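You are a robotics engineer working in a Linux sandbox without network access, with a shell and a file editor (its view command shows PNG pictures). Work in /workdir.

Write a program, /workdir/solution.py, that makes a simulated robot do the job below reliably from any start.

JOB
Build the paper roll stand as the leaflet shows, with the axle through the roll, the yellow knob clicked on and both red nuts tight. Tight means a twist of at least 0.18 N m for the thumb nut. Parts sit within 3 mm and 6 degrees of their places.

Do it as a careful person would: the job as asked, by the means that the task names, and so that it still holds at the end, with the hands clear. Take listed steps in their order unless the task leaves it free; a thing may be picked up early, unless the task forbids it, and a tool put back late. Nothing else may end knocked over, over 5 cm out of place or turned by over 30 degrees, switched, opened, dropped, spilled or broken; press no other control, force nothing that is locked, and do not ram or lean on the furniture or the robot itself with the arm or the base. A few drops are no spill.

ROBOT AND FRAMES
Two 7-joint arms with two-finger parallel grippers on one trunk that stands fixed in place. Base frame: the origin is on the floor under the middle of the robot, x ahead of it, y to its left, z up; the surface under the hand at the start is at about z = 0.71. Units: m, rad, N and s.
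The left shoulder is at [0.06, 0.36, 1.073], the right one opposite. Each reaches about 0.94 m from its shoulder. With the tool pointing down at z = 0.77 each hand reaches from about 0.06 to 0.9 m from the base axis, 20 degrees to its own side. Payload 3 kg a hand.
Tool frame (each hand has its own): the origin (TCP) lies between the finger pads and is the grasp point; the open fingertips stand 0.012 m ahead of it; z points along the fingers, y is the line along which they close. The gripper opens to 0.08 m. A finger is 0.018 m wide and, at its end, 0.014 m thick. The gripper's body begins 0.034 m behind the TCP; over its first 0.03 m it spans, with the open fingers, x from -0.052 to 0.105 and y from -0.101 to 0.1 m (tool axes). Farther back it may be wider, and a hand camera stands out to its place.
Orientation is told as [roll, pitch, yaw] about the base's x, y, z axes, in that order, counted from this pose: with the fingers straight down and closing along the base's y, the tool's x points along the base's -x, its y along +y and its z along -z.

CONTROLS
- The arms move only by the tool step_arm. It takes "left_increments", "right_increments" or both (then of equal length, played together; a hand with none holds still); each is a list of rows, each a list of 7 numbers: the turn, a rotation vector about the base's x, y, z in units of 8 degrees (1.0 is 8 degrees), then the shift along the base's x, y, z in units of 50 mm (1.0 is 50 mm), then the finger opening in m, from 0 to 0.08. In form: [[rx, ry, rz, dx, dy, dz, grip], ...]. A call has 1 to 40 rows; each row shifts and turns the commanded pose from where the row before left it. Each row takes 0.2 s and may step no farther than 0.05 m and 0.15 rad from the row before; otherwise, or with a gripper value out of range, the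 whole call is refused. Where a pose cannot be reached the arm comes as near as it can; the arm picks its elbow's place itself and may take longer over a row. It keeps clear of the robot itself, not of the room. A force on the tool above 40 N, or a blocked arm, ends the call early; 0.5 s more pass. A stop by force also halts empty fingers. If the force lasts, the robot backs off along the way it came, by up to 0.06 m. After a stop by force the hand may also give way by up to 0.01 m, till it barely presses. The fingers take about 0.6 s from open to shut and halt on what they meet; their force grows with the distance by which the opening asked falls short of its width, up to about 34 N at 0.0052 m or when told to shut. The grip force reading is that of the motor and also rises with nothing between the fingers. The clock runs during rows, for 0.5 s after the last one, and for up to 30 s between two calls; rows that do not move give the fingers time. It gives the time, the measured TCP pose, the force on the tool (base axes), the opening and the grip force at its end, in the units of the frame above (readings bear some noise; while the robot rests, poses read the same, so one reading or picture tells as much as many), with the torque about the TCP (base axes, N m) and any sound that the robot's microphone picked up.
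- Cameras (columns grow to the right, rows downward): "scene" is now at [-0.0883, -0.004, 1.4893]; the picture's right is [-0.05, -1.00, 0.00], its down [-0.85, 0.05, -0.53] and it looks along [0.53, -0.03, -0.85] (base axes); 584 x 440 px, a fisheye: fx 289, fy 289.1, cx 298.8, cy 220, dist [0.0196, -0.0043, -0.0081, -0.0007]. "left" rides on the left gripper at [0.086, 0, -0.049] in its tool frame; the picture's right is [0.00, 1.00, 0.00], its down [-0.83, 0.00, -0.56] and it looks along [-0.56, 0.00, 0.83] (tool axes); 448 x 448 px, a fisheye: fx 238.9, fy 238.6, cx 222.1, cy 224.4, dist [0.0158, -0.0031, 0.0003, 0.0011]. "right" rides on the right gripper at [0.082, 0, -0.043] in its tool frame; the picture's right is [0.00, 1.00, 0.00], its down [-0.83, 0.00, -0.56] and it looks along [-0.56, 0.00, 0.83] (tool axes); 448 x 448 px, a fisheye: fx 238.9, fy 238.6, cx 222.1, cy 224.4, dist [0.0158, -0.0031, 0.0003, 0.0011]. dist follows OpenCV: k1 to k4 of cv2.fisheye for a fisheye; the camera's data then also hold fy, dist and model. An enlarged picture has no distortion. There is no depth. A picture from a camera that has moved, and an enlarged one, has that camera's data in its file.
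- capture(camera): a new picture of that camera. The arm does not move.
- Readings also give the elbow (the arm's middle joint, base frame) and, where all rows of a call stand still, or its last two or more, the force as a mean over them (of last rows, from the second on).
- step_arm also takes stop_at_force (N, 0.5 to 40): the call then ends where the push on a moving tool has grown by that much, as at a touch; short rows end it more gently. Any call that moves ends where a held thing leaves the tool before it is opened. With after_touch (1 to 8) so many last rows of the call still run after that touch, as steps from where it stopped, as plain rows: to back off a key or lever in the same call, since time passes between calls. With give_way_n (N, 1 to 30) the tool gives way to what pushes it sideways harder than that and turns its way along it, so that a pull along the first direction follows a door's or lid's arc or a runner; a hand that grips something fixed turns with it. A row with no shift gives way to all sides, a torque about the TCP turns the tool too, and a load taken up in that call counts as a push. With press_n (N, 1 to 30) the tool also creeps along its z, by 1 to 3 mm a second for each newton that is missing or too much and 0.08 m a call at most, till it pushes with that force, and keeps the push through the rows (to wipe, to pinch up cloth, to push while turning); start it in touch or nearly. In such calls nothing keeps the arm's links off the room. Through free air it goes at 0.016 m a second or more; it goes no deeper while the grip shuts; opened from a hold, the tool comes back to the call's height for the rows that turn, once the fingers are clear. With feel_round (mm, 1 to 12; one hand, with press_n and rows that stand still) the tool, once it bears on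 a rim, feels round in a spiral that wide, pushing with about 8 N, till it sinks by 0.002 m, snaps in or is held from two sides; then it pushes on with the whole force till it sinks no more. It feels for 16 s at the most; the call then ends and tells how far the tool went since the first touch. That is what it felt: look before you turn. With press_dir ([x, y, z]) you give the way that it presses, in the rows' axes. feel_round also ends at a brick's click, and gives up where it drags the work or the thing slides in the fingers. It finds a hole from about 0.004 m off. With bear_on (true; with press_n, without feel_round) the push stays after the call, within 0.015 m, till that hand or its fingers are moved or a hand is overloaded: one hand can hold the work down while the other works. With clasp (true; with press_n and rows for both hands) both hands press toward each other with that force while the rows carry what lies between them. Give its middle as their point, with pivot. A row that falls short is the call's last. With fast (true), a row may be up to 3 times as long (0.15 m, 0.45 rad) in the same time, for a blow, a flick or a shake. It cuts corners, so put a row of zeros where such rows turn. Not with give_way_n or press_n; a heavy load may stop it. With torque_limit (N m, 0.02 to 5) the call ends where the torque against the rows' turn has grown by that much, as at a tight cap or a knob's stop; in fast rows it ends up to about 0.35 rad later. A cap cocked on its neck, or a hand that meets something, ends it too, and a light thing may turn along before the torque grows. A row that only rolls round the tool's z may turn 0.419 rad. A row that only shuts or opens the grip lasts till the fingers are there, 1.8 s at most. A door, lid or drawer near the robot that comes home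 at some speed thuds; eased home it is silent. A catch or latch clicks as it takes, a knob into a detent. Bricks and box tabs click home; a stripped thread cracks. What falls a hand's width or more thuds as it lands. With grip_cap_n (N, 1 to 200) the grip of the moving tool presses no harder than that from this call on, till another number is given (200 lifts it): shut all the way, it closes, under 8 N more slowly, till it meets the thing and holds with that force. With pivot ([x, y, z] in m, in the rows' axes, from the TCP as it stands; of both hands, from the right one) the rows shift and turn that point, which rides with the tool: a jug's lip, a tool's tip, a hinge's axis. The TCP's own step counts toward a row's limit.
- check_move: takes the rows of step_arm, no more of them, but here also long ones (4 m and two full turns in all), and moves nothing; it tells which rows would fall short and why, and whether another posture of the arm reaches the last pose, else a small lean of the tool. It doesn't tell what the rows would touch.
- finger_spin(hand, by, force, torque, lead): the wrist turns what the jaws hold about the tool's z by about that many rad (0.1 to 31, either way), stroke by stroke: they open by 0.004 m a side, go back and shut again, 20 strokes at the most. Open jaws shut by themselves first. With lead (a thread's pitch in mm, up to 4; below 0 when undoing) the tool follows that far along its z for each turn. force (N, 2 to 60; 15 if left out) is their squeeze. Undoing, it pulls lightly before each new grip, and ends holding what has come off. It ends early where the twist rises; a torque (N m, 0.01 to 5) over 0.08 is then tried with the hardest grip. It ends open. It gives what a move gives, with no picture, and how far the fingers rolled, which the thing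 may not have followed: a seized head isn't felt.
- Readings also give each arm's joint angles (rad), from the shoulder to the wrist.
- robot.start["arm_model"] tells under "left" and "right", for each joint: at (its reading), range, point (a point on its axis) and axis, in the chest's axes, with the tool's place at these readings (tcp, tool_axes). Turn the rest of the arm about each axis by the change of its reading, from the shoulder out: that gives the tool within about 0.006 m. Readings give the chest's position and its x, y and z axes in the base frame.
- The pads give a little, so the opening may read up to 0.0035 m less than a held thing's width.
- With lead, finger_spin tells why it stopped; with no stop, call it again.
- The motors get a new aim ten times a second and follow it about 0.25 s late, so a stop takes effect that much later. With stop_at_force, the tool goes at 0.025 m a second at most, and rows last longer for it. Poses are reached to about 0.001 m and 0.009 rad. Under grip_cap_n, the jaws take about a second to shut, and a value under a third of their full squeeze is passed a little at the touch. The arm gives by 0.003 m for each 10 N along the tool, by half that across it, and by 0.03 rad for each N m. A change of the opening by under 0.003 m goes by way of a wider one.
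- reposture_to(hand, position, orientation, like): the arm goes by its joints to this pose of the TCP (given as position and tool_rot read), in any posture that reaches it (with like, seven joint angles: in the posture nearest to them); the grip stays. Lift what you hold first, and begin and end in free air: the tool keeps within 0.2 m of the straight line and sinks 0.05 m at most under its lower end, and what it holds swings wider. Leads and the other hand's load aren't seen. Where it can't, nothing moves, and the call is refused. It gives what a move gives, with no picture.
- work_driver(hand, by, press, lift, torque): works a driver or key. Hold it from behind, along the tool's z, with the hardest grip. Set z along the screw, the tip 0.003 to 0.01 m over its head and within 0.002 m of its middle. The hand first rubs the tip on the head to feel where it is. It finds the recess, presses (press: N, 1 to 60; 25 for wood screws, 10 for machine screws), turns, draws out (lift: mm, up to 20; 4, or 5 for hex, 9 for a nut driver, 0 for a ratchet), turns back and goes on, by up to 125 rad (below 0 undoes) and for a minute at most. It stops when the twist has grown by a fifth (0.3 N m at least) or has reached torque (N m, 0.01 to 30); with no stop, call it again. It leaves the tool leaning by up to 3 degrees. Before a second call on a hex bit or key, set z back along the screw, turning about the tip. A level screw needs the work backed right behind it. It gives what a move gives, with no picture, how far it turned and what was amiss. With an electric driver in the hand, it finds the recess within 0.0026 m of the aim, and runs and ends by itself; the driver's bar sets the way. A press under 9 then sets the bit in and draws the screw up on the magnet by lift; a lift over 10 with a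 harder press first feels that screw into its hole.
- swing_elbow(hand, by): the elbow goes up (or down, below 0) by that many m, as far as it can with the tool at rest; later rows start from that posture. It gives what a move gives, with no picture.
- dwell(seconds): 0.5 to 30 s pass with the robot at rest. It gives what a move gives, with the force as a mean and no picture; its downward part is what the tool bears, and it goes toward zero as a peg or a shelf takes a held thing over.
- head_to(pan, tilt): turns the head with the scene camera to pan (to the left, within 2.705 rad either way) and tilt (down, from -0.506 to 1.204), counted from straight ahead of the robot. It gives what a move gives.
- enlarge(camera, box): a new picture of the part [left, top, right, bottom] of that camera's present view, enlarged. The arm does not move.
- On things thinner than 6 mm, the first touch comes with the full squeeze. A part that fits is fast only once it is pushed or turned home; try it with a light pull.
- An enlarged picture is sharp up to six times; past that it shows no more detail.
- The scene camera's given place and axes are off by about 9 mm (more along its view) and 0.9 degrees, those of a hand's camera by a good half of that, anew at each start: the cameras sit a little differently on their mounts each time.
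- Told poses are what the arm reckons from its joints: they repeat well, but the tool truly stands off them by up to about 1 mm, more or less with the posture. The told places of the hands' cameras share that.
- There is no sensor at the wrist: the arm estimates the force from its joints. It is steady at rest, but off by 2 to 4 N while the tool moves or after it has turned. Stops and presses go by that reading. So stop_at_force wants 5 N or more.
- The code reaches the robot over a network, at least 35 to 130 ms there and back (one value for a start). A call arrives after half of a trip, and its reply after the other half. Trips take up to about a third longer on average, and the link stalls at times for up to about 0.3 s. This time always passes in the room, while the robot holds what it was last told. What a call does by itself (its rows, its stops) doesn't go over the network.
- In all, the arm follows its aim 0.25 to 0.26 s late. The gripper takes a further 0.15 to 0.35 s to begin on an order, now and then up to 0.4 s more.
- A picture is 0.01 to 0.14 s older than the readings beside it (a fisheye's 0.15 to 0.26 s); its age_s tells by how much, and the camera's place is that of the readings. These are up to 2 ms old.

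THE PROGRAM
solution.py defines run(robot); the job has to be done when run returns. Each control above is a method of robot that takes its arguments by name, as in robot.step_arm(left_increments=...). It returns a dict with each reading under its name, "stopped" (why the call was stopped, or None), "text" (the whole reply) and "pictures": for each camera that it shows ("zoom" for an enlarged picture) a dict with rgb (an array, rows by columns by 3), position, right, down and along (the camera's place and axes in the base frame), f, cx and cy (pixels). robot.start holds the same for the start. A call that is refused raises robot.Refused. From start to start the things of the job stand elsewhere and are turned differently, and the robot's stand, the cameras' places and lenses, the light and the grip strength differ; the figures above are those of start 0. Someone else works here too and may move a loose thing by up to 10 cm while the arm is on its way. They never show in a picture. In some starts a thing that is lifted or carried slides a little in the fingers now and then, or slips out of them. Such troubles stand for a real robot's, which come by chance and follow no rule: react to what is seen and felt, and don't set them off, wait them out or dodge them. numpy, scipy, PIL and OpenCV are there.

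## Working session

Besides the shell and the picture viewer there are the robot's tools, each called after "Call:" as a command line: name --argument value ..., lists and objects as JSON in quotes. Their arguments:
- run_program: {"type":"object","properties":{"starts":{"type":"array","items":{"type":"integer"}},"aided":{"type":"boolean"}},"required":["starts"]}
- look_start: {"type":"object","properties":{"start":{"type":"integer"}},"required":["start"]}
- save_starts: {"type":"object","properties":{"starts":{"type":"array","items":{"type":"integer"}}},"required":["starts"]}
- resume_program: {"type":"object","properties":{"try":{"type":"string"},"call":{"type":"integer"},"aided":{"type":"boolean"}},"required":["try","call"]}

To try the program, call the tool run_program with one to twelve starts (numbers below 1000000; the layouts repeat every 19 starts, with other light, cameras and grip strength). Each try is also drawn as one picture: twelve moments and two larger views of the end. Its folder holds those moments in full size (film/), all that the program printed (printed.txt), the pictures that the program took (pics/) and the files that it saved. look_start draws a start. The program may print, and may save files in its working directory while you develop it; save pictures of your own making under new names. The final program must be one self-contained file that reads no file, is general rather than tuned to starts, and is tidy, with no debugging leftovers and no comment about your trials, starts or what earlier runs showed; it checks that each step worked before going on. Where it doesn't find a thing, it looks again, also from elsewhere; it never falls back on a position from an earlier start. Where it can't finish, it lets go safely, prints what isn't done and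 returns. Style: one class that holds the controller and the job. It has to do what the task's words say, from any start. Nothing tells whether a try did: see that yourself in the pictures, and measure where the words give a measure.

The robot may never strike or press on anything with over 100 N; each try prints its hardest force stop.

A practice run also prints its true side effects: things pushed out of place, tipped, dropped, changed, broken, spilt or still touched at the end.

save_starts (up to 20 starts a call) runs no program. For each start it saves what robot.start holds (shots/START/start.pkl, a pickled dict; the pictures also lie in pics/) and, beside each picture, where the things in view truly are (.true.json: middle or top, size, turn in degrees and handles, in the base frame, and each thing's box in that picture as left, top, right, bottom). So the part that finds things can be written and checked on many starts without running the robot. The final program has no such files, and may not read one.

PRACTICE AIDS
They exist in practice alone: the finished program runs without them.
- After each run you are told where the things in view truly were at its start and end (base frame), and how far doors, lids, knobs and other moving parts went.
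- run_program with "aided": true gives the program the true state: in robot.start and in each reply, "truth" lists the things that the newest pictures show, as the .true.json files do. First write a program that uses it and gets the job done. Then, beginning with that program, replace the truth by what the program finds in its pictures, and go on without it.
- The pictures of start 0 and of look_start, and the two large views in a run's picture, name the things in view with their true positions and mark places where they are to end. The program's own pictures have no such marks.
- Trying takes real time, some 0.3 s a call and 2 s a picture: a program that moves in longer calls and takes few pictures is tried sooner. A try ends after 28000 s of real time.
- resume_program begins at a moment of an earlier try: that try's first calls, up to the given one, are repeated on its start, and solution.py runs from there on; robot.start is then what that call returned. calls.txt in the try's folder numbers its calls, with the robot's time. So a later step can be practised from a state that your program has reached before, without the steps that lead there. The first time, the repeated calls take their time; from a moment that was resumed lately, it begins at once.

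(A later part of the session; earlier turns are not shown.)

Call:
run_program --starts '[0,3,9,11,13,16]' --aided true

```text
start 0: the program ran to its end; ended at 40 s after 19 calls; force stops 0; side effects: none; picture: runs/006_start0/film.png
truly, at the start (base frame, m): roll stand board middle [0.476, -0.011, 0.731], turned -7.0 degrees; forked side piece middle [0.452, -0.285, 0.72], turned -62.0 degrees; forked side piece middle [0.441, -0.374, 0.72], turned -62.0 degrees; wooden axle middle [0.359, 0.353, 0.729], turned 179.0 degrees; drawing paper roll middle [0.427, 0.353, 0.742], turned 179.0 degrees; pen ledge middle [0.556, 0.392, 0.729], turned 95.0 degrees; paper clamp bar middle [0.309, 0.355, 0.726], turned -91.0 degrees; thumb nut middle [0.34, -0.158, 0.718], turned 0.0 degrees; thumb nut middle [0.489, -0.214, 0.718], turned -143.0 degrees; axle knob middle [0.421, -0.204, 0.72], turned 9.0 degrees; pine green marker cap middle [0.737, -0.291, 0.826], turned -74.0 degrees; small black parts tray middle [0.408, -0.324, 0.715], turned -99.0 degrees; emerald green marker cap middle [0.683, -0.147, 0.716], turned -77.0 degrees; salmon marker cap middle [0.749, -0.28, 0.829], turned -101.0 degrees; rose pink marker cap middle [0.697, -0.139, 0.716], turned -79.0 degrees; yellow marker cap middle [0.762, -0.272, 0.825], turned -96.0 degrees
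truly, at the end (base frame, m): roll stand board middle [0.476, -0.011, 0.731], turned -7.0 degrees; forked side piece middle [0.452, -0.285, 0.72], turned -62.0 degrees; forked side piece middle [0.441, -0.374, 0.72], turned -62.0 degrees; wooden axle middle [0.359, 0.353, 0.729], turned 179.0 degrees; drawing paper roll middle [0.427, 0.353, 0.742], turned 179.0 degrees; pen ledge middle [0.556, 0.392, 0.729], turned 95.0 degrees; paper clamp bar middle [0.309, 0.355, 0.726], turned -91.0 degrees; thumb nut middle [0.34, -0.158, 0.718], turned 0.0 degrees; thumb nut middle [0.489, -0.214, 0.718], turned -143.0 degrees; axle knob middle [0.421, -0.204, 0.72], turned 9.0 degrees; large black parts tray middle [0.433, 0.353, 0.719], turned -91.0 degrees; small black parts tray middle [0.408, -0.324, 0.715], turned -99.0 degrees; lilac marker cap middle [0.735, -0.331, 0.82], turned 26.0 degrees; pine green marker cap middle [0.737, -0.291, 0.826], turned -74.0 degrees; mint green marker cap middle [0.749, -0.323, 0.823], turned 41.0 degrees; salmon marker cap middle [0.749, -0.28, 0.829], turned -101.0 degrees

start 3: the program ran to its end; ended at 42 s after 19 calls; force stops 0; side effects: none; picture: runs/006_start3/film.png
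truly, at the start (base frame, m): roll stand board middle [0.41, 0.107, 0.731], turned 75.0 degrees; forked side piece middle [0.465, -0.163, 0.72], turned -110.0 degrees; forked side piece middle [0.482, -0.251, 0.72], turned -110.0 degrees; wooden axle middle [0.36, 0.489, 0.729], turned 178.0 degrees; drawing paper roll middle [0.428, 0.487, 0.742], turned 178.0 degrees; pen ledge middle [0.579, 0.229, 0.725], turned 85.0 degrees; paper clamp bar middle [0.31, 0.491, 0.726], turned -92.0 degrees; thumb nut middle [0.361, -0.295, 0.722], turned -97.0 degrees; thumb nut middle [0.276, -0.119, 0.718], turned 146.0 degrees; axle knob middle [0.254, -0.191, 0.72], turned 25.0 degrees; large black parts tray middle [0.434, 0.487, 0.719], turned -92.0 degrees; roll stand leaflet middle [0.737, 0.495, 0.843], turned -89.0 degrees; small black parts tray middle [0.436, -0.212, 0.715], turned -82.0 degrees; pine green marker cap middle [0.737, -0.191, 0.826], turned -74.0 degrees; emerald green marker cap middle [0.683, -0.047, 0.716], turned -77.0 degrees; salmon marker cap middle [0.749, -0.18, 0.829], turned -101.0 degrees
truly, at the end (base frame, m): roll stand board middle [0.41, 0.107, 0.731], turned 75.0 degrees; forked side piece middle [0.465, -0.163, 0.72], turned -110.0 degrees; forked side piece middle [0.482, -0.251, 0.72], turned -110.0 degrees; wooden axle middle [0.36, 0.489, 0.729], turned 178.0 degrees; drawing paper roll middle [0.428, 0.487, 0.742], turned 178.0 degrees; pen ledge middle [0.579, 0.229, 0.725], turned 85.0 degrees; paper clamp bar middle [0.31, 0.491, 0.726], turned -92.0 degrees; thumb nut middle [0.361, -0.295, 0.722], turned -97.0 degrees; thumb nut middle [0.276, -0.119, 0.718], turned 146.0 degrees; axle knob middle [0.254, -0.191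, 0.72], turned 25.0 degrees; large black parts tray middle [0.434, 0.487, 0.719], turned -92.0 degrees; small black parts tray middle [0.436, -0.212, 0.715], turned -82.0 degrees; lilac marker cap middle [0.735, -0.231, 0.82], turned 26.0 degrees; mint green marker cap middle [0.749, -0.223, 0.823], turned 41.0 degrees; pine green marker cap middle [0.737, -0.191, 0.826], turned -74.0 degrees; roll stand leaflet middle [0.737, 0.495, 0.843], turned -89.0 degrees

start 9: the program ran to its end; ended at 40 s after 18 calls; force stops 0; side effects: none; picture: runs/006_start9/film.png
truly, at the start (base frame, m): roll stand board middle [0.521, 0.015, 0.731], turned -172.0 degrees; forked side piece middle [0.48, -0.332, 0.72], turned -75.0 degrees; forked side piece middle [0.482, -0.422, 0.72], turned -75.0 degrees; wooden axle middle [0.435, 0.353, 0.729], turned 174.0 degrees; drawing paper roll middle [0.503, 0.347, 0.742], turned 174.0 degrees; pen ledge middle [0.638, 0.295, 0.729], turned -101.0 degrees; paper clamp bar middle [0.385, 0.358, 0.726], turned -96.0 degrees; thumb nut middle [0.377, -0.191, 0.718], turned -51.0 degrees; thumb nut middle [0.475, -0.161, 0.718], turned -145.0 degrees; axle knob middle [0.451, -0.221, 0.72], turned 47.0 degrees; roll stand leaflet middle [0.805, 0.365, 0.843], turned -90.0 degrees; large black parts tray middle [0.509, 0.346, 0.719], turned -96.0 degrees; pine green marker cap middle [0.787, -0.34, 0.826], turned -74.0 degrees; salmon marker cap middle [0.799, -0.33, 0.829], turned -101.0 degrees; emerald green marker cap middle [0.733, -0.197, 0.716], turned -77.0 degrees; yellow marker cap middle [0.812, -0.322, 0.825], turned -96.0 degrees
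truly, at the end (base frame, m): roll stand board middle [0.521, 0.015, 0.731], turned -172.0 degrees; forked side piece middle [0.48, -0.332, 0.72], turned -75.0 degrees; forked side piece middle [0.482, -0.422, 0.72], turned -75.0 degrees; wooden axle middle [0.435, 0.353, 0.729], turned 174.0 degrees; drawing paper roll middle [0.503, 0.347, 0.742], turned 174.0 degrees; pen ledge middle [0.638, 0.295, 0.729], turned -101.0 degrees; paper clamp bar middle [0.385, 0.358, 0.726], turned -96.0 degrees; thumb nut middle [0.377, -0.191, 0.718], turned -51.0 degrees; thumb nut middle [0.475, -0.161, 0.718], turned -145.0 degrees; axle knob middle [0.451, -0.221, 0.72], turned 47.0 degrees; small black parts tray middle [0.443, -0.376, 0.715], turned -91.0 degrees; large black parts tray middle [0.509, 0.346, 0.719], turned -96.0 degrees; pine green marker cap middle [0.787, -0.34, 0.826], turned -74.0 degrees; lilac marker cap middle [0.785, -0.381, 0.82], turned 26.0 degrees; salmon marker cap middle [0.799, -0.33, 0.829], turned -101.0 degrees; mint green marker cap middle [0.799, -0.373, 0.823], turned 41.0 degrees

start 11: the program ran to its end; ended at 42 s after 20 calls; force stops 0; side effects: none; picture: runs/006_start11/film.png
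truly, at the start (base frame, m): roll stand board middle [0.707, 0.017, 0.731], turned 167.0 degrees; forked side piece middle [0.72, -0.291, 0.72], turned 26.0 degrees; forked side piece middle [0.732, -0.38, 0.72], turned 26.0 degrees; wooden axle middle [0.6, 0.322, 0.729], turned -177.0 degrees; drawing paper roll middle [0.668, 0.326, 0.742], turned -177.0 degrees; pen ledge middle [0.819, 0.387, 0.729], turned 88.0 degrees; paper clamp bar middle [0.551, 0.319, 0.726], turned -87.0 degrees; thumb nut middle [0.677, -0.162, 0.718], turned 154.0 degrees; thumb nut middle [0.557, -0.184, 0.718], turned -154.0 degrees; axle knob middle [0.602, -0.405, 0.724], turned -84.0 degrees; large black parts tray middle [0.674, 0.327, 0.719], turned -87.0 degrees; small black parts tray middle [0.688, -0.339, 0.715], turned -85.0 degrees; roll stand leaflet middle [0.998, 0.365, 0.843], turned -91.0 degrees; pine green marker cap middle [0.987, -0.34, 0.826], turned -74.0 degrees
truly, at the end (base frame, m): roll stand board middle [0.707, 0.017, 0.731], turned 167.0 degrees; forked side piece middle [0.72, -0.291, 0.72], turned 26.0 degrees; forked side piece middle [0.732, -0.38, 0.72], turned 26.0 degrees; wooden axle middle [0.6, 0.322, 0.729], turned -177.0 degrees; drawing paper roll middle [0.668, 0.326, 0.742], turned -177.0 degrees; pen ledge middle [0.819, 0.387, 0.729], turned 88.0 degrees; paper clamp bar middle [0.551, 0.319, 0.726], turned -87.0 degrees; thumb nut middle [0.677, -0.162, 0.718], turned 154.0 degrees; thumb nut middle [0.557, -0.184, 0.718], turned -154.0 degrees; axle knob middle [0.602, -0.405, 0.724], turned -84.0 degrees; large black parts tray middle [0.674, 0.327, 0.719], turned -87.0 degrees; small black parts tray middle [0.688, -0.339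, 0.715], turned -85.0 degrees
the left hand did not arrive (it fell short) left 0
the right hand did not arrive (it fell short) right 0

start 13: the program ran to its end; ended at 40 s after 19 calls; force stops 0; side effects: none; picture: runs/006_start13/film.png
truly, at the start (base frame, m): roll stand board middle [0.455, -0.045, 0.731], turned -168.0 degrees; forked side piece middle [0.409, -0.3, 0.72], turned 1.0 degrees; forked side piece middle [0.414, -0.39, 0.72], turned 1.0 degrees; wooden axle middle [0.395, 0.311, 0.729], turned -175.0 degrees; drawing paper roll middle [0.463, 0.318, 0.742], turned -175.0 degrees; pen ledge middle [0.553, 0.326, 0.729], turned -85.0 degrees; paper clamp bar middle [0.345, 0.307, 0.726], turned -85.0 degrees; thumb nut middle [0.415, -0.183, 0.718], turned -163.0 degrees; thumb nut middle [0.256, -0.181, 0.718], turned -120.0 degrees; axle knob middle [0.327, -0.197, 0.72], turned 49.0 degrees; pine green marker cap middle [0.737, -0.34, 0.826], turned -74.0 degrees; salmon marker cap middle [0.749, -0.33, 0.829], turned -101.0 degrees; lilac marker cap middle [0.735, -0.381, 0.82], turned 26.0 degrees; yellow marker cap middle [0.762, -0.322, 0.825], turned -96.0 degrees; mint green marker cap middle [0.749, -0.373, 0.823], turned 41.0 degrees; turquoise marker cap middle [0.777, -0.323, 0.825], turned -79.0 degrees
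truly, at the end (base frame, m): roll stand board middle [0.455, -0.045, 0.731], turned -168.0 degrees; forked side piece middle [0.409, -0.3, 0.72], turned 1.0 degrees; forked side piece middle [0.414, -0.39, 0.72], turned 1.0 degrees; wooden axle middle [0.395, 0.311, 0.729], turned -175.0 degrees; drawing paper roll middle [0.463, 0.318, 0.742], turned -175.0 degrees; pen ledge middle [0.553, 0.326, 0.729], turned -85.0 degrees; paper clamp bar middle [0.345, 0.307, 0.726], turned -85.0 degrees; thumb nut middle [0.415, -0.183, 0.718], turned -163.0 degrees; thumb nut middle [0.256, -0.181, 0.718], turned -120.0 degrees; axle knob middle [0.327, -0.197, 0.72], turned 49.0 degrees; small black parts tray middle [0.373, -0.346, 0.715], turned -89.0 degrees; large black parts tray middle [0.469, 0.318, 0.719], turned -85.0 degrees; pine green marker cap middle [0.737, -0.34, 0.826], turned -74.0 degrees; lilac marker cap middle [0.735, -0.381, 0.82], turned 26.0 degrees; salmon marker cap middle [0.749, -0.33, 0.829], turned -101.0 degrees; mint green marker cap middle [0.749, -0.373, 0.823], turned 41.0 degrees

start 16: the program ran to its end; ended at 42 s after 19 calls; force stops 0; side effects: none; picture: runs/006_start16/film.png
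truly, at the start (base frame, m): roll stand board middle [0.582, -0.009, 0.731], turned -8.0 degrees; forked side piece middle [0.579, -0.296, 0.72], turned 0.0 degrees; forked side piece middle [0.579, -0.386, 0.72], turned -1.0 degrees; wooden axle middle [0.469, 0.328, 0.729], turned -167.0 degrees; drawing paper roll middle [0.536, 0.344, 0.742], turned -167.0 degrees; pen ledge middle [0.628, 0.391, 0.729], turned -71.0 degrees; paper clamp bar middle [0.42, 0.318, 0.726], turned -77.0 degrees; thumb nut middle [0.415, -0.314, 0.718], turned -35.0 degrees; thumb nut middle [0.453, -0.157, 0.718], turned 86.0 degrees; axle knob middle [0.524, -0.167, 0.72], turned -6.0 degrees; pine green marker cap middle [0.837, -0.34, 0.826], turned -74.0 degrees; salmon marker cap middle [0.849, -0.33, 0.829], turned -101.0 degrees; small black parts tray middle [0.541, -0.339, 0.715], turned -92.0 degrees; lilac marker cap middle [0.835, -0.381, 0.82], turned 26.0 degrees; yellow marker cap middle [0.862, -0.322, 0.825], turned -96.0 degrees; mint green marker cap middle [0.849, -0.373, 0.823], turned 41.0 degrees
truly, at the end (base frame, m): roll stand board middle [0.582, -0.009, 0.731], turned -8.0 degrees; forked side piece middle [0.579, -0.296, 0.72], turned 0.0 degrees; forked side piece middle [0.579, -0.386, 0.72], turned -1.0 degrees; wooden axle middle [0.469, 0.328, 0.729], turned -167.0 degrees; drawing paper roll middle [0.536, 0.344, 0.742], turned -167.0 degrees; pen ledge middle [0.628, 0.391, 0.729], turned -71.0 degrees; paper clamp bar middle [0.42, 0.318, 0.726], turned -77.0 degrees; thumb nut middle [0.415, -0.314, 0.718], turned -35.0 degrees; thumb nut middle [0.453, -0.157, 0.718], turned 86.0 degrees; axle knob middle [0.524, -0.167, 0.72], turned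 -6.0 degrees; large black parts tray middle [0.541, 0.345, 0.719], turned -77.0 degrees; small black parts tray middle [0.541, -0.339, 0.715], turned -92.0 degrees
```

```bash
cd /workdir && ls -la . src runs tmp | head -100 && cat build.py && cat src/10_head.py
```

```text
.:
total 112
drwxr-xr-x  8 agent agent  4096 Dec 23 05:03 .
drwxr-xr-x 22 root  root   4096 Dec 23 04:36 ..
-rw-r--r--  1 agent agent   269 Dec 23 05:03 build.py
-rw-r--r--  1 agent agent  1606 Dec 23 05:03 dev.py
-rw-r--r--  1 agent agent   576 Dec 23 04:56 k1.py
-rw-r--r--  1 agent agent  1641 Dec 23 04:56 kin.py
-rw-r--r--  1 agent agent  2299 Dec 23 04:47 lib0.py
-rw-r--r--  1 agent agent  1328 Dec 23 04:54 m1.py
-rw-r--r--  1 agent agent  3121 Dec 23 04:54 m2.py
-rw-r--r--  1 agent agent   540 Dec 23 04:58 m3.py
-rw-r--r--  1 agent agent  2818 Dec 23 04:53 meas.py
drwxr-xr-x  2 agent agent  4096 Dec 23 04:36 pics
drwxr-xr-x 12 agent agent  4096 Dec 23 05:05 runs
-rw-r--r--  1 agent agent   535 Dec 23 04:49 sheet.py
drwxr-xr-x 21 agent agent  4096 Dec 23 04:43 shots
-rw-r--r--  1 agent agent 32291 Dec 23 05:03 solution.py
drwxr-xr-x  2 agent agent  4096 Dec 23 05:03 src
drwxr-xr-x  3 agent agent  4096 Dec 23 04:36 start0
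-rw-r--r--  1 agent agent   550 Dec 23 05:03 t_survey.py
drwxr-xr-x  2 agent agent  4096 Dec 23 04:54 tmp

runs:
total 48
drwxr-xr-x 12 agent agent 4096 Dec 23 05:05 .
drwxr-xr-x  8 agent agent 4096 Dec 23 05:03 ..
drwxr-xr-x  4 agent agent 4096 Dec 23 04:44 002_start0
drwxr-xr-x  4 agent agent 4096 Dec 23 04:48 003_start0
drwxr-xr-x  4 agent agent 4096 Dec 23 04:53 004_start0
drwxr-xr-x  4 agent agent 4096 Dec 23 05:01 005_start0
drwxr-xr-x  4 agent agent 4096 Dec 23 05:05 006_start0
drwxr-xr-x  4 agent agent 4096 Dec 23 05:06 006_start11
drwxr-xr-x  4 agent agent 4096 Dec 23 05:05 006_start13
drwxr-xr-x  4 agent agent 4096 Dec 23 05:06 006_start16
drwxr-xr-x  4 agent agent 4096 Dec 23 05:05 006_start3
drwxr-xr-x  4 agent agent 4096 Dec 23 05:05 006_start9

src:
total 40
drwxr-xr-x 2 agent agent  4096 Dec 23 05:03 .
drwxr-xr-x 8 agent agent  4096 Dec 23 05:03 ..
-rw-r--r-- 1 agent agent 12036 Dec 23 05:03 10_head.py
-rw-r--r-- 1 agent agent 18097 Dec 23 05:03 20_body.py

tmp:
total 13796
drwxr-xr-x 2 agent agent    4096 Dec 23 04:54 .
drwxr-xr-x 8 agent agent    4096 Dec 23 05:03 ..
-rw-r--r-- 1 agent agent 1075994 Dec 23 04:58 a.png
-rw-r--r-- 1 agent agent 2063033 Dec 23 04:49 b.png
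-rw-r--r-- 1 agent agent 3250720 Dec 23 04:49 c.png
-rw-r--r-- 1 agent agent     176 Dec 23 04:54 camL.npy
-rw-r--r-- 1 agent agent     176 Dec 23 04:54 camR.npy
-rw-r--r-- 1 agent agent  779129 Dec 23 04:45 l0.png
-rw-r--r-- 1 agent agent 2335743 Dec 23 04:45 l1.png
-rw-r--r-- 1 agent agent 2351361 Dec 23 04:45 s0.png
-rw-r--r-- 1 agent agent 2237418 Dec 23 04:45 s1.png
import sys,glob
s=''.join(open(f).read() for f in sorted(glob.glob('/workdir/src/[0-9]*.py')))
if len(sys.argv)>1:
    s+='\n'+open('/workdir/dev.py').read()
    if len(sys.argv)>2: s+='\n'+open('/workdir/'+sys.argv[2]).read()
open('/workdir/solution.py','w').write(s)
"""Builds the paper roll stand with two arms, following the leaflet's seven steps.

Every part is known by its shape. The hand cameras are calibrated on the board, parts are located by
fitting their edges to pictures, and a held part is measured against its seat before it is put in.
Poses are 4 x 4 matrices in metres; shapes are given in millimetres and angles in degrees.
"""
from types import SimpleNamespace

import cv2
import numpy as np
from scipy.ndimage import gaussian_filter1d, maximum_filter
from scipy.spatial.transform import Rotation

MM = 0.001
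TABLE = 0.71
HANDS = ("left", "right")
OTHER = {"left": "right", "right": "left"}
SIDE = {"left": 1, "right": -1}
OPEN = 0.08


# ---------------------------------------------------------------- geometry

def at(x=0.0, y=0.0, z=0.0):
    pose = np.eye(4)
    pose[:3, 3] = x, y, z
    return pose


def turn(axis, degrees):
    pose = np.eye(4)
    pose[:3, :3] = Rotation.from_euler(axis, degrees, degrees=True).as_matrix()
    return pose


def down(yaw=0.0, lean=0.0):
    """Fingers down, camera toward -x, then leaned (above 0 the camera rises) and turned."""
    return turn("z", yaw) @ turn("y", lean) @ np.diag([-1.0, 1.0, -1.0, 1.0])


def inv(pose):
    return np.linalg.inv(pose)


def carry(pose, points):
    return np.asarray(points, float) @ pose[:3, :3].T + pose[:3, 3]


def nudge(twist):
    """The pose made of a shift and a rotation vector."""
    pose = at(*twist[:3])
    pose[:3, :3] = Rotation.from_rotvec(twist[3:]).as_matrix()
    return pose


def rotvec(pose):
    return Rotation.from_matrix(pose[:3, :3]).as_rotvec()


def apart(a, b):
    """Distance and angle between two poses."""
    return np.linalg.norm(a[:3, 3] - b[:3, 3]), np.degrees(np.linalg.norm(rotvec(inv(a) @ b)))


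def wrap(degrees):
    return (degrees + 180.0) % 360.0 - 180.0


def yaw_of(pose):
    return np.degrees(np.arctan2(pose[1, 0], pose[0, 0]))


def level(pose):
    """The same place and heading with the z axis upright."""
    return at(*pose[:3, 3]) @ turn("z", yaw_of(pose))


def raised(pose, height):
    return at(z=height - pose[2, 3]) @ pose


def doubt(x, y, z, roll, pitch, yaw):
    """Standard deviations of a pose along and about its own axes, from mm and degrees."""
    return np.r_[np.array([x, y, z]) * MM, np.radians([roll, pitch, yaw])]


# ---------------------------------------------------------------- shapes

def box(x0, x1, y0, y1, z0, z1, hole=False):
    low, high = np.array([x0, y0, z0]) * MM, np.array([x1, y1, z1]) * MM
    return SimpleNamespace(middle=(low + high) / 2, half=np.abs(high - low) / 2, axis=None, hole=hole)


def rod(axis, start, end, radius, offset=(0, 0, 0), hole=False):
    middle, half = np.array(offset, float), np.full(3, float(radius))
    middle[axis], half[axis] = (start + end) / 2, (end - start) / 2
    return SimpleNamespace(middle=middle * MM, half=half * MM, axis=axis, hole=hole, radius=radius * MM)


def tray(length, width):
    x, y = length / 2, width / 2
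    return [box(-x, x, -y, y, 0, 11), box(5 - x, x - 5, 5 - y, y - 5, 4, 11, hole=True)]


def hand_solids(opening):
    """The gripper, its camera and the wrist in the tool frame."""
    y = opening / MM / 2
    solids = [box(-20, 20, -102, 102, -108, -34), box(-52, -32, -17, 17, -80, -45),
              box(75, 107, -15, 15, -72, -34), rod(2, -260, -108, 46)]
    for s in (-1, 1):
        solids += [box(-9, 9, s * y, s * (y + 14), -6, 12), box(-10, 10, s * (y + 8), s * (y + 20), -18, -6),
                   box(-10.5, 10.5, s * (y + 12), s * (y + 26), -34, -18)]
    return solids


def shape(colour, rest, period, solids):
    """rest: usual height of the shape's origin over the table; period: the turn that maps it on itself."""
    return SimpleNamespace(colour=colour, rest=rest * MM, period=period, solids=solids)


# Long parts lie along their x axis and are gripped along y. Origins: the middle of the board's top, a side
# piece's shoulder, the inner face of the axle's head, the roll's middle, and the underside of all others.
SLOT_X, SLOT_Y, STUD_X, STUD_Y = 115, 35, 125, -53
SHAPES = {
    "board": shape("wood", 20, 360, [box(-150, 150, -75, 75, -20, 0)] + [
        solid for s in (-1, 1) for solid in (
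            box(s * SLOT_X - 6.5, s * SLOT_X + 6.5, SLOT_Y - 20.5, SLOT_Y + 20.5, -16, 0, hole=True),
            rod(2, 0, 22, 3, (s * STUD_X, STUD_Y, 0)))]),
    "fork": shape("teal", 10, 360, [box(-15, 0, -20, 20, -6, 6), box(0, 82, -27, 27, -6, 6),
                                    box(82, 94, -20, 20, -6, 6), box(39, 94, -6.2, 6.2, -6, 6, hole=True)]),
    "axle": shape("wood", 19, 360, [rod(0, -20, -17, 11), rod(0, -17, -1, 14), rod(0, -1, 0, 13),
                                    rod(0, 0, 259.5, 6), rod(0, 259.5, 261, 4.5)]),
    "roll": shape("white", 32, 180, [rod(0, -105, 105, 28), rod(0, -105, 105, 9.5, hole=True)]),
    "knob": shape("yellow", 0, 0, [rod(2, 0, 18, 14), rod(2, 18, 21, 11)]),
    "ledge": shape("white", 11, 180, [box(-135, 135, -29, 29, 0, 10)] + [
        solid for s in (-1, 1) for solid in (
            box(s * SLOT_X - 7, s * SLOT_X + 7, -21, 21, 0, 10, hole=True), box(-98, 98, s * 23, s * 29, 10, 16))]),
    "bar": shape("teal", 11, 180, [box(-140, 140, -11, 11, 0, 10)] + [
        rod(2, 0, 10, 3.8, (s * STUD_X, 0, 0), hole=True) for s in (-1, 1)]),
    "nut": shape("red", 0, 0, [rod(2, 0, 16, 13.7), rod(2, 0, 16, 3.25, hole=True)]),
    "large tray": shape("black", 0, 180, tray(330, 310)),
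    "small tray": shape("black", 0, 180, tray(210, 220)),
}


def shape_of(name):
    return SHAPES[name.rstrip("12")]


def span(solid, origin, rays):
    """Where rays enter and leave a box or rod; entry lies beyond exit for a miss."""
    start = origin - solid.middle
    safe = np.where(np.abs(rays) < 1e-9, 1e-9, rays)
    a, b = (-solid.half - start) / safe, (solid.half - start) / safe
    enter, leave = np.minimum(a, b).max(1), np.maximum(a, b).min(1)
    if solid.axis is not None:
        flat = np.arange(3) != solid.axis
        s, d = start[flat], safe[:, flat]
        square = (d * d).sum(1)
        middle = -(d @ s) / square
        reach = middle ** 2 - (s @ s - solid.radius ** 2) / square
        half = np.sqrt(np.maximum(reach, 0))
        enter = np.maximum(enter, np.where(reach > 0, middle - half, np.inf))
        leave = np.minimum(leave, middle + half)
    return enter, leave


def cast(solids, origin, targets):
    """How far the rays from origin toward the targets go before they meet the solids."""
    rays = targets - origin
    rays /= np.linalg.norm(rays, axis=1, keepdims=True)
    enter, leave = np.array([span(solid, origin, rays) for solid in solids]).transpose(1, 0, 2)
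    hole = np.array([solid.hole for solid in solids])
    first = np.where(hole[:, None], leave, enter)
    within = (first[:, None] + 1e-6 > enter) & (first[:, None] + 1e-6 < leave)
    return np.where(within[:, ~hole].any(1) & ~within[:, hole].any(1) & (first > 0), first, 9.0).min(0)


def distance(solids, points):
    """Signed distance of points from the solids."""
    result = np.full(len(points), np.inf)
    for solid in sorted(solids, key=lambda s: s.hole):
        offset = points - solid.middle
        over = np.abs(offset) - solid.half
        if solid.axis is not None:
            radial = np.linalg.norm(np.delete(offset, solid.axis, 1), axis=1) - solid.radius
            over = np.c_[over[:, solid.axis], radial]
        gap = np.linalg.norm(np.maximum(over, 0), axis=1) + np.minimum(over.max(1), 0)
        result = np.maximum(result, -gap) if solid.hole else np.minimum(result, gap)
    return result


def outline(solids, eye):
    """Points and directions along the solids' edges, with the flanks of rods as seen from eye."""
    points, directions = [], []

    def line(middle, axis, half):
        count = int(np.clip(half / 0.0013, 2, 36))
        steps = np.linspace(-1, 1, count) * max(half - 0.0018, half * 0.4)
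        points.append(middle + np.outer(steps, np.eye(3)[axis]))
        directions.append(np.tile(np.eye(3)[axis], (count, 1)))

    for solid in solids:
        if solid.axis is None:
            for axis in range(3):
                for signs in ((-1, -1), (-1, 1), (1, -1), (1, 1)):
                    line(solid.middle + np.insert(signs, axis, 0) * solid.half, axis, solid.half[axis])
            continue
        along, u, v = np.roll(np.eye(3), -solid.axis, 0)
        angles = np.linspace(0, 2 * np.pi, 48 if solid.radius > 0.008 else 24, endpoint=False)
        ring = np.outer(np.cos(angles), u) + np.outer(np.sin(angles), v)
        for s in (-1, 1):
            points.append(solid.middle + s * solid.half * along + solid.radius * ring)
            directions.append(np.cross(along, ring))
        eu, ev = (eye - solid.middle) @ u, (eye - solid.middle) @ v
        if not solid.hole and np.hypot(eu, ev) > solid.radius and solid.half[solid.axis] > 0.002:
            for angle in np.arctan2(ev, eu) + np.array([-1, 1]) * np.arccos(solid.radius / np.hypot(eu, ev)):
                flank = solid.middle + solid.radius * (np.cos(angle) * u + np.sin(angle) * v)
                line(flank, solid.axis, solid.half[solid.axis])
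    return np.vstack(points), np.vstack(directions)


def visible_edges(solids, eye):
    """The edge points that show from eye: place, direction, sideways direction and whether on the
    silhouette, where the sideways direction points away from the part."""
    points, directions = outline(solids, eye)
    reach = np.linalg.norm(points - eye, axis=1)
    across = np.cross(directions, points - eye)
    facing = np.linalg.norm(across, axis=1) / reach
    across /= np.maximum(facing * reach, 1e-9)[:, None]
    step = 0.0003
    middle, plus, minus = (cast(solids, eye, points + s * step * across) for s in (0, 1, -1))
    silhouette = (plus > 8) != (minus > 8)
    crease = (plus < 8) & (minus < 8) & (np.abs(plus + minus - 2 * reach) > step)
    keep = (silhouette | crease) & (middle > reach - 0.0005) & (facing > 0.3)
    keep &= np.minimum(plus, minus) < reach + 0.004
    across[minus > 8] *= -1
    return points[keep], directions[keep], across[keep], silhouette[keep]


# ---------------------------------------------------------------- pictures

def project(lens, camera, points):
    """Pixels of base-frame points; points far off the axis land outside the picture."""
    local = carry(inv(camera), points)
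    if "dist" in lens:
        radius = np.maximum(np.hypot(local[:, 0], local[:, 1]), 1e-9)
        angle = np.arctan2(radius, local[:, 2])
        scale = angle * np.polyval([*lens["dist"][::-1], 1.0], np.minimum(angle, 1.2) ** 2) / radius
    else:
        scale = 1 / np.maximum(local[:, 2], 1e-4)
    return local[:, :2] * scale[:, None] * [lens["f"], lens.get("fy", lens["f"])] + [lens["cx"], lens["cy"]]


def sample(image, pixels):
    pixels = pixels.astype(np.float32)
    return cv2.remap(image, pixels[..., 0], pixels[..., 1], cv2.INTER_LINEAR, borderMode=cv2.BORDER_REPLICATE)


def ramp(value, low, high):
    return np.clip((value - low) / (high - low), 0, 1)


def likeness(rgb, colour):
    """How much each pixel looks like a part's colour, from 0 to 1."""
    hue, saturation, value = cv2.split(cv2.cvtColor(rgb.astype(np.float32) / 255, cv2.COLOR_RGB2HSV))
    if colour == "white":
        return ramp(saturation, 0.42, 0.28) * ramp(value, 0.2, 0.4)
    if colour == "black":
        return ramp(value, 0.42, 0.22)
    middle, width, pale = {"wood": (32, 14, 0.24), "teal": (186, 22, 0.36),
                           "red": (2, 13, 0.5), "yellow": (50, 9, 0.6)}[colour]
    return (ramp(np.abs(wrap(hue - middle)), width + 7, width) * ramp(saturation, pale - 0.09, pale + 0.09)
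            * ramp(saturation * value, 0.03, 0.07))


def contrast_image(rgb):
    """Brightness and colour channels in which a step counts alike in light and in shade."""
    light = np.log(cv2.GaussianBlur(rgb.astype(np.float32), (0, 0), 0.7) + 40)
    return light @ np.array([[0.33, 1.0, -0.5], [0.33, 0.0, 1.0], [0.33, -1.0, -0.5]], np.float32)
```

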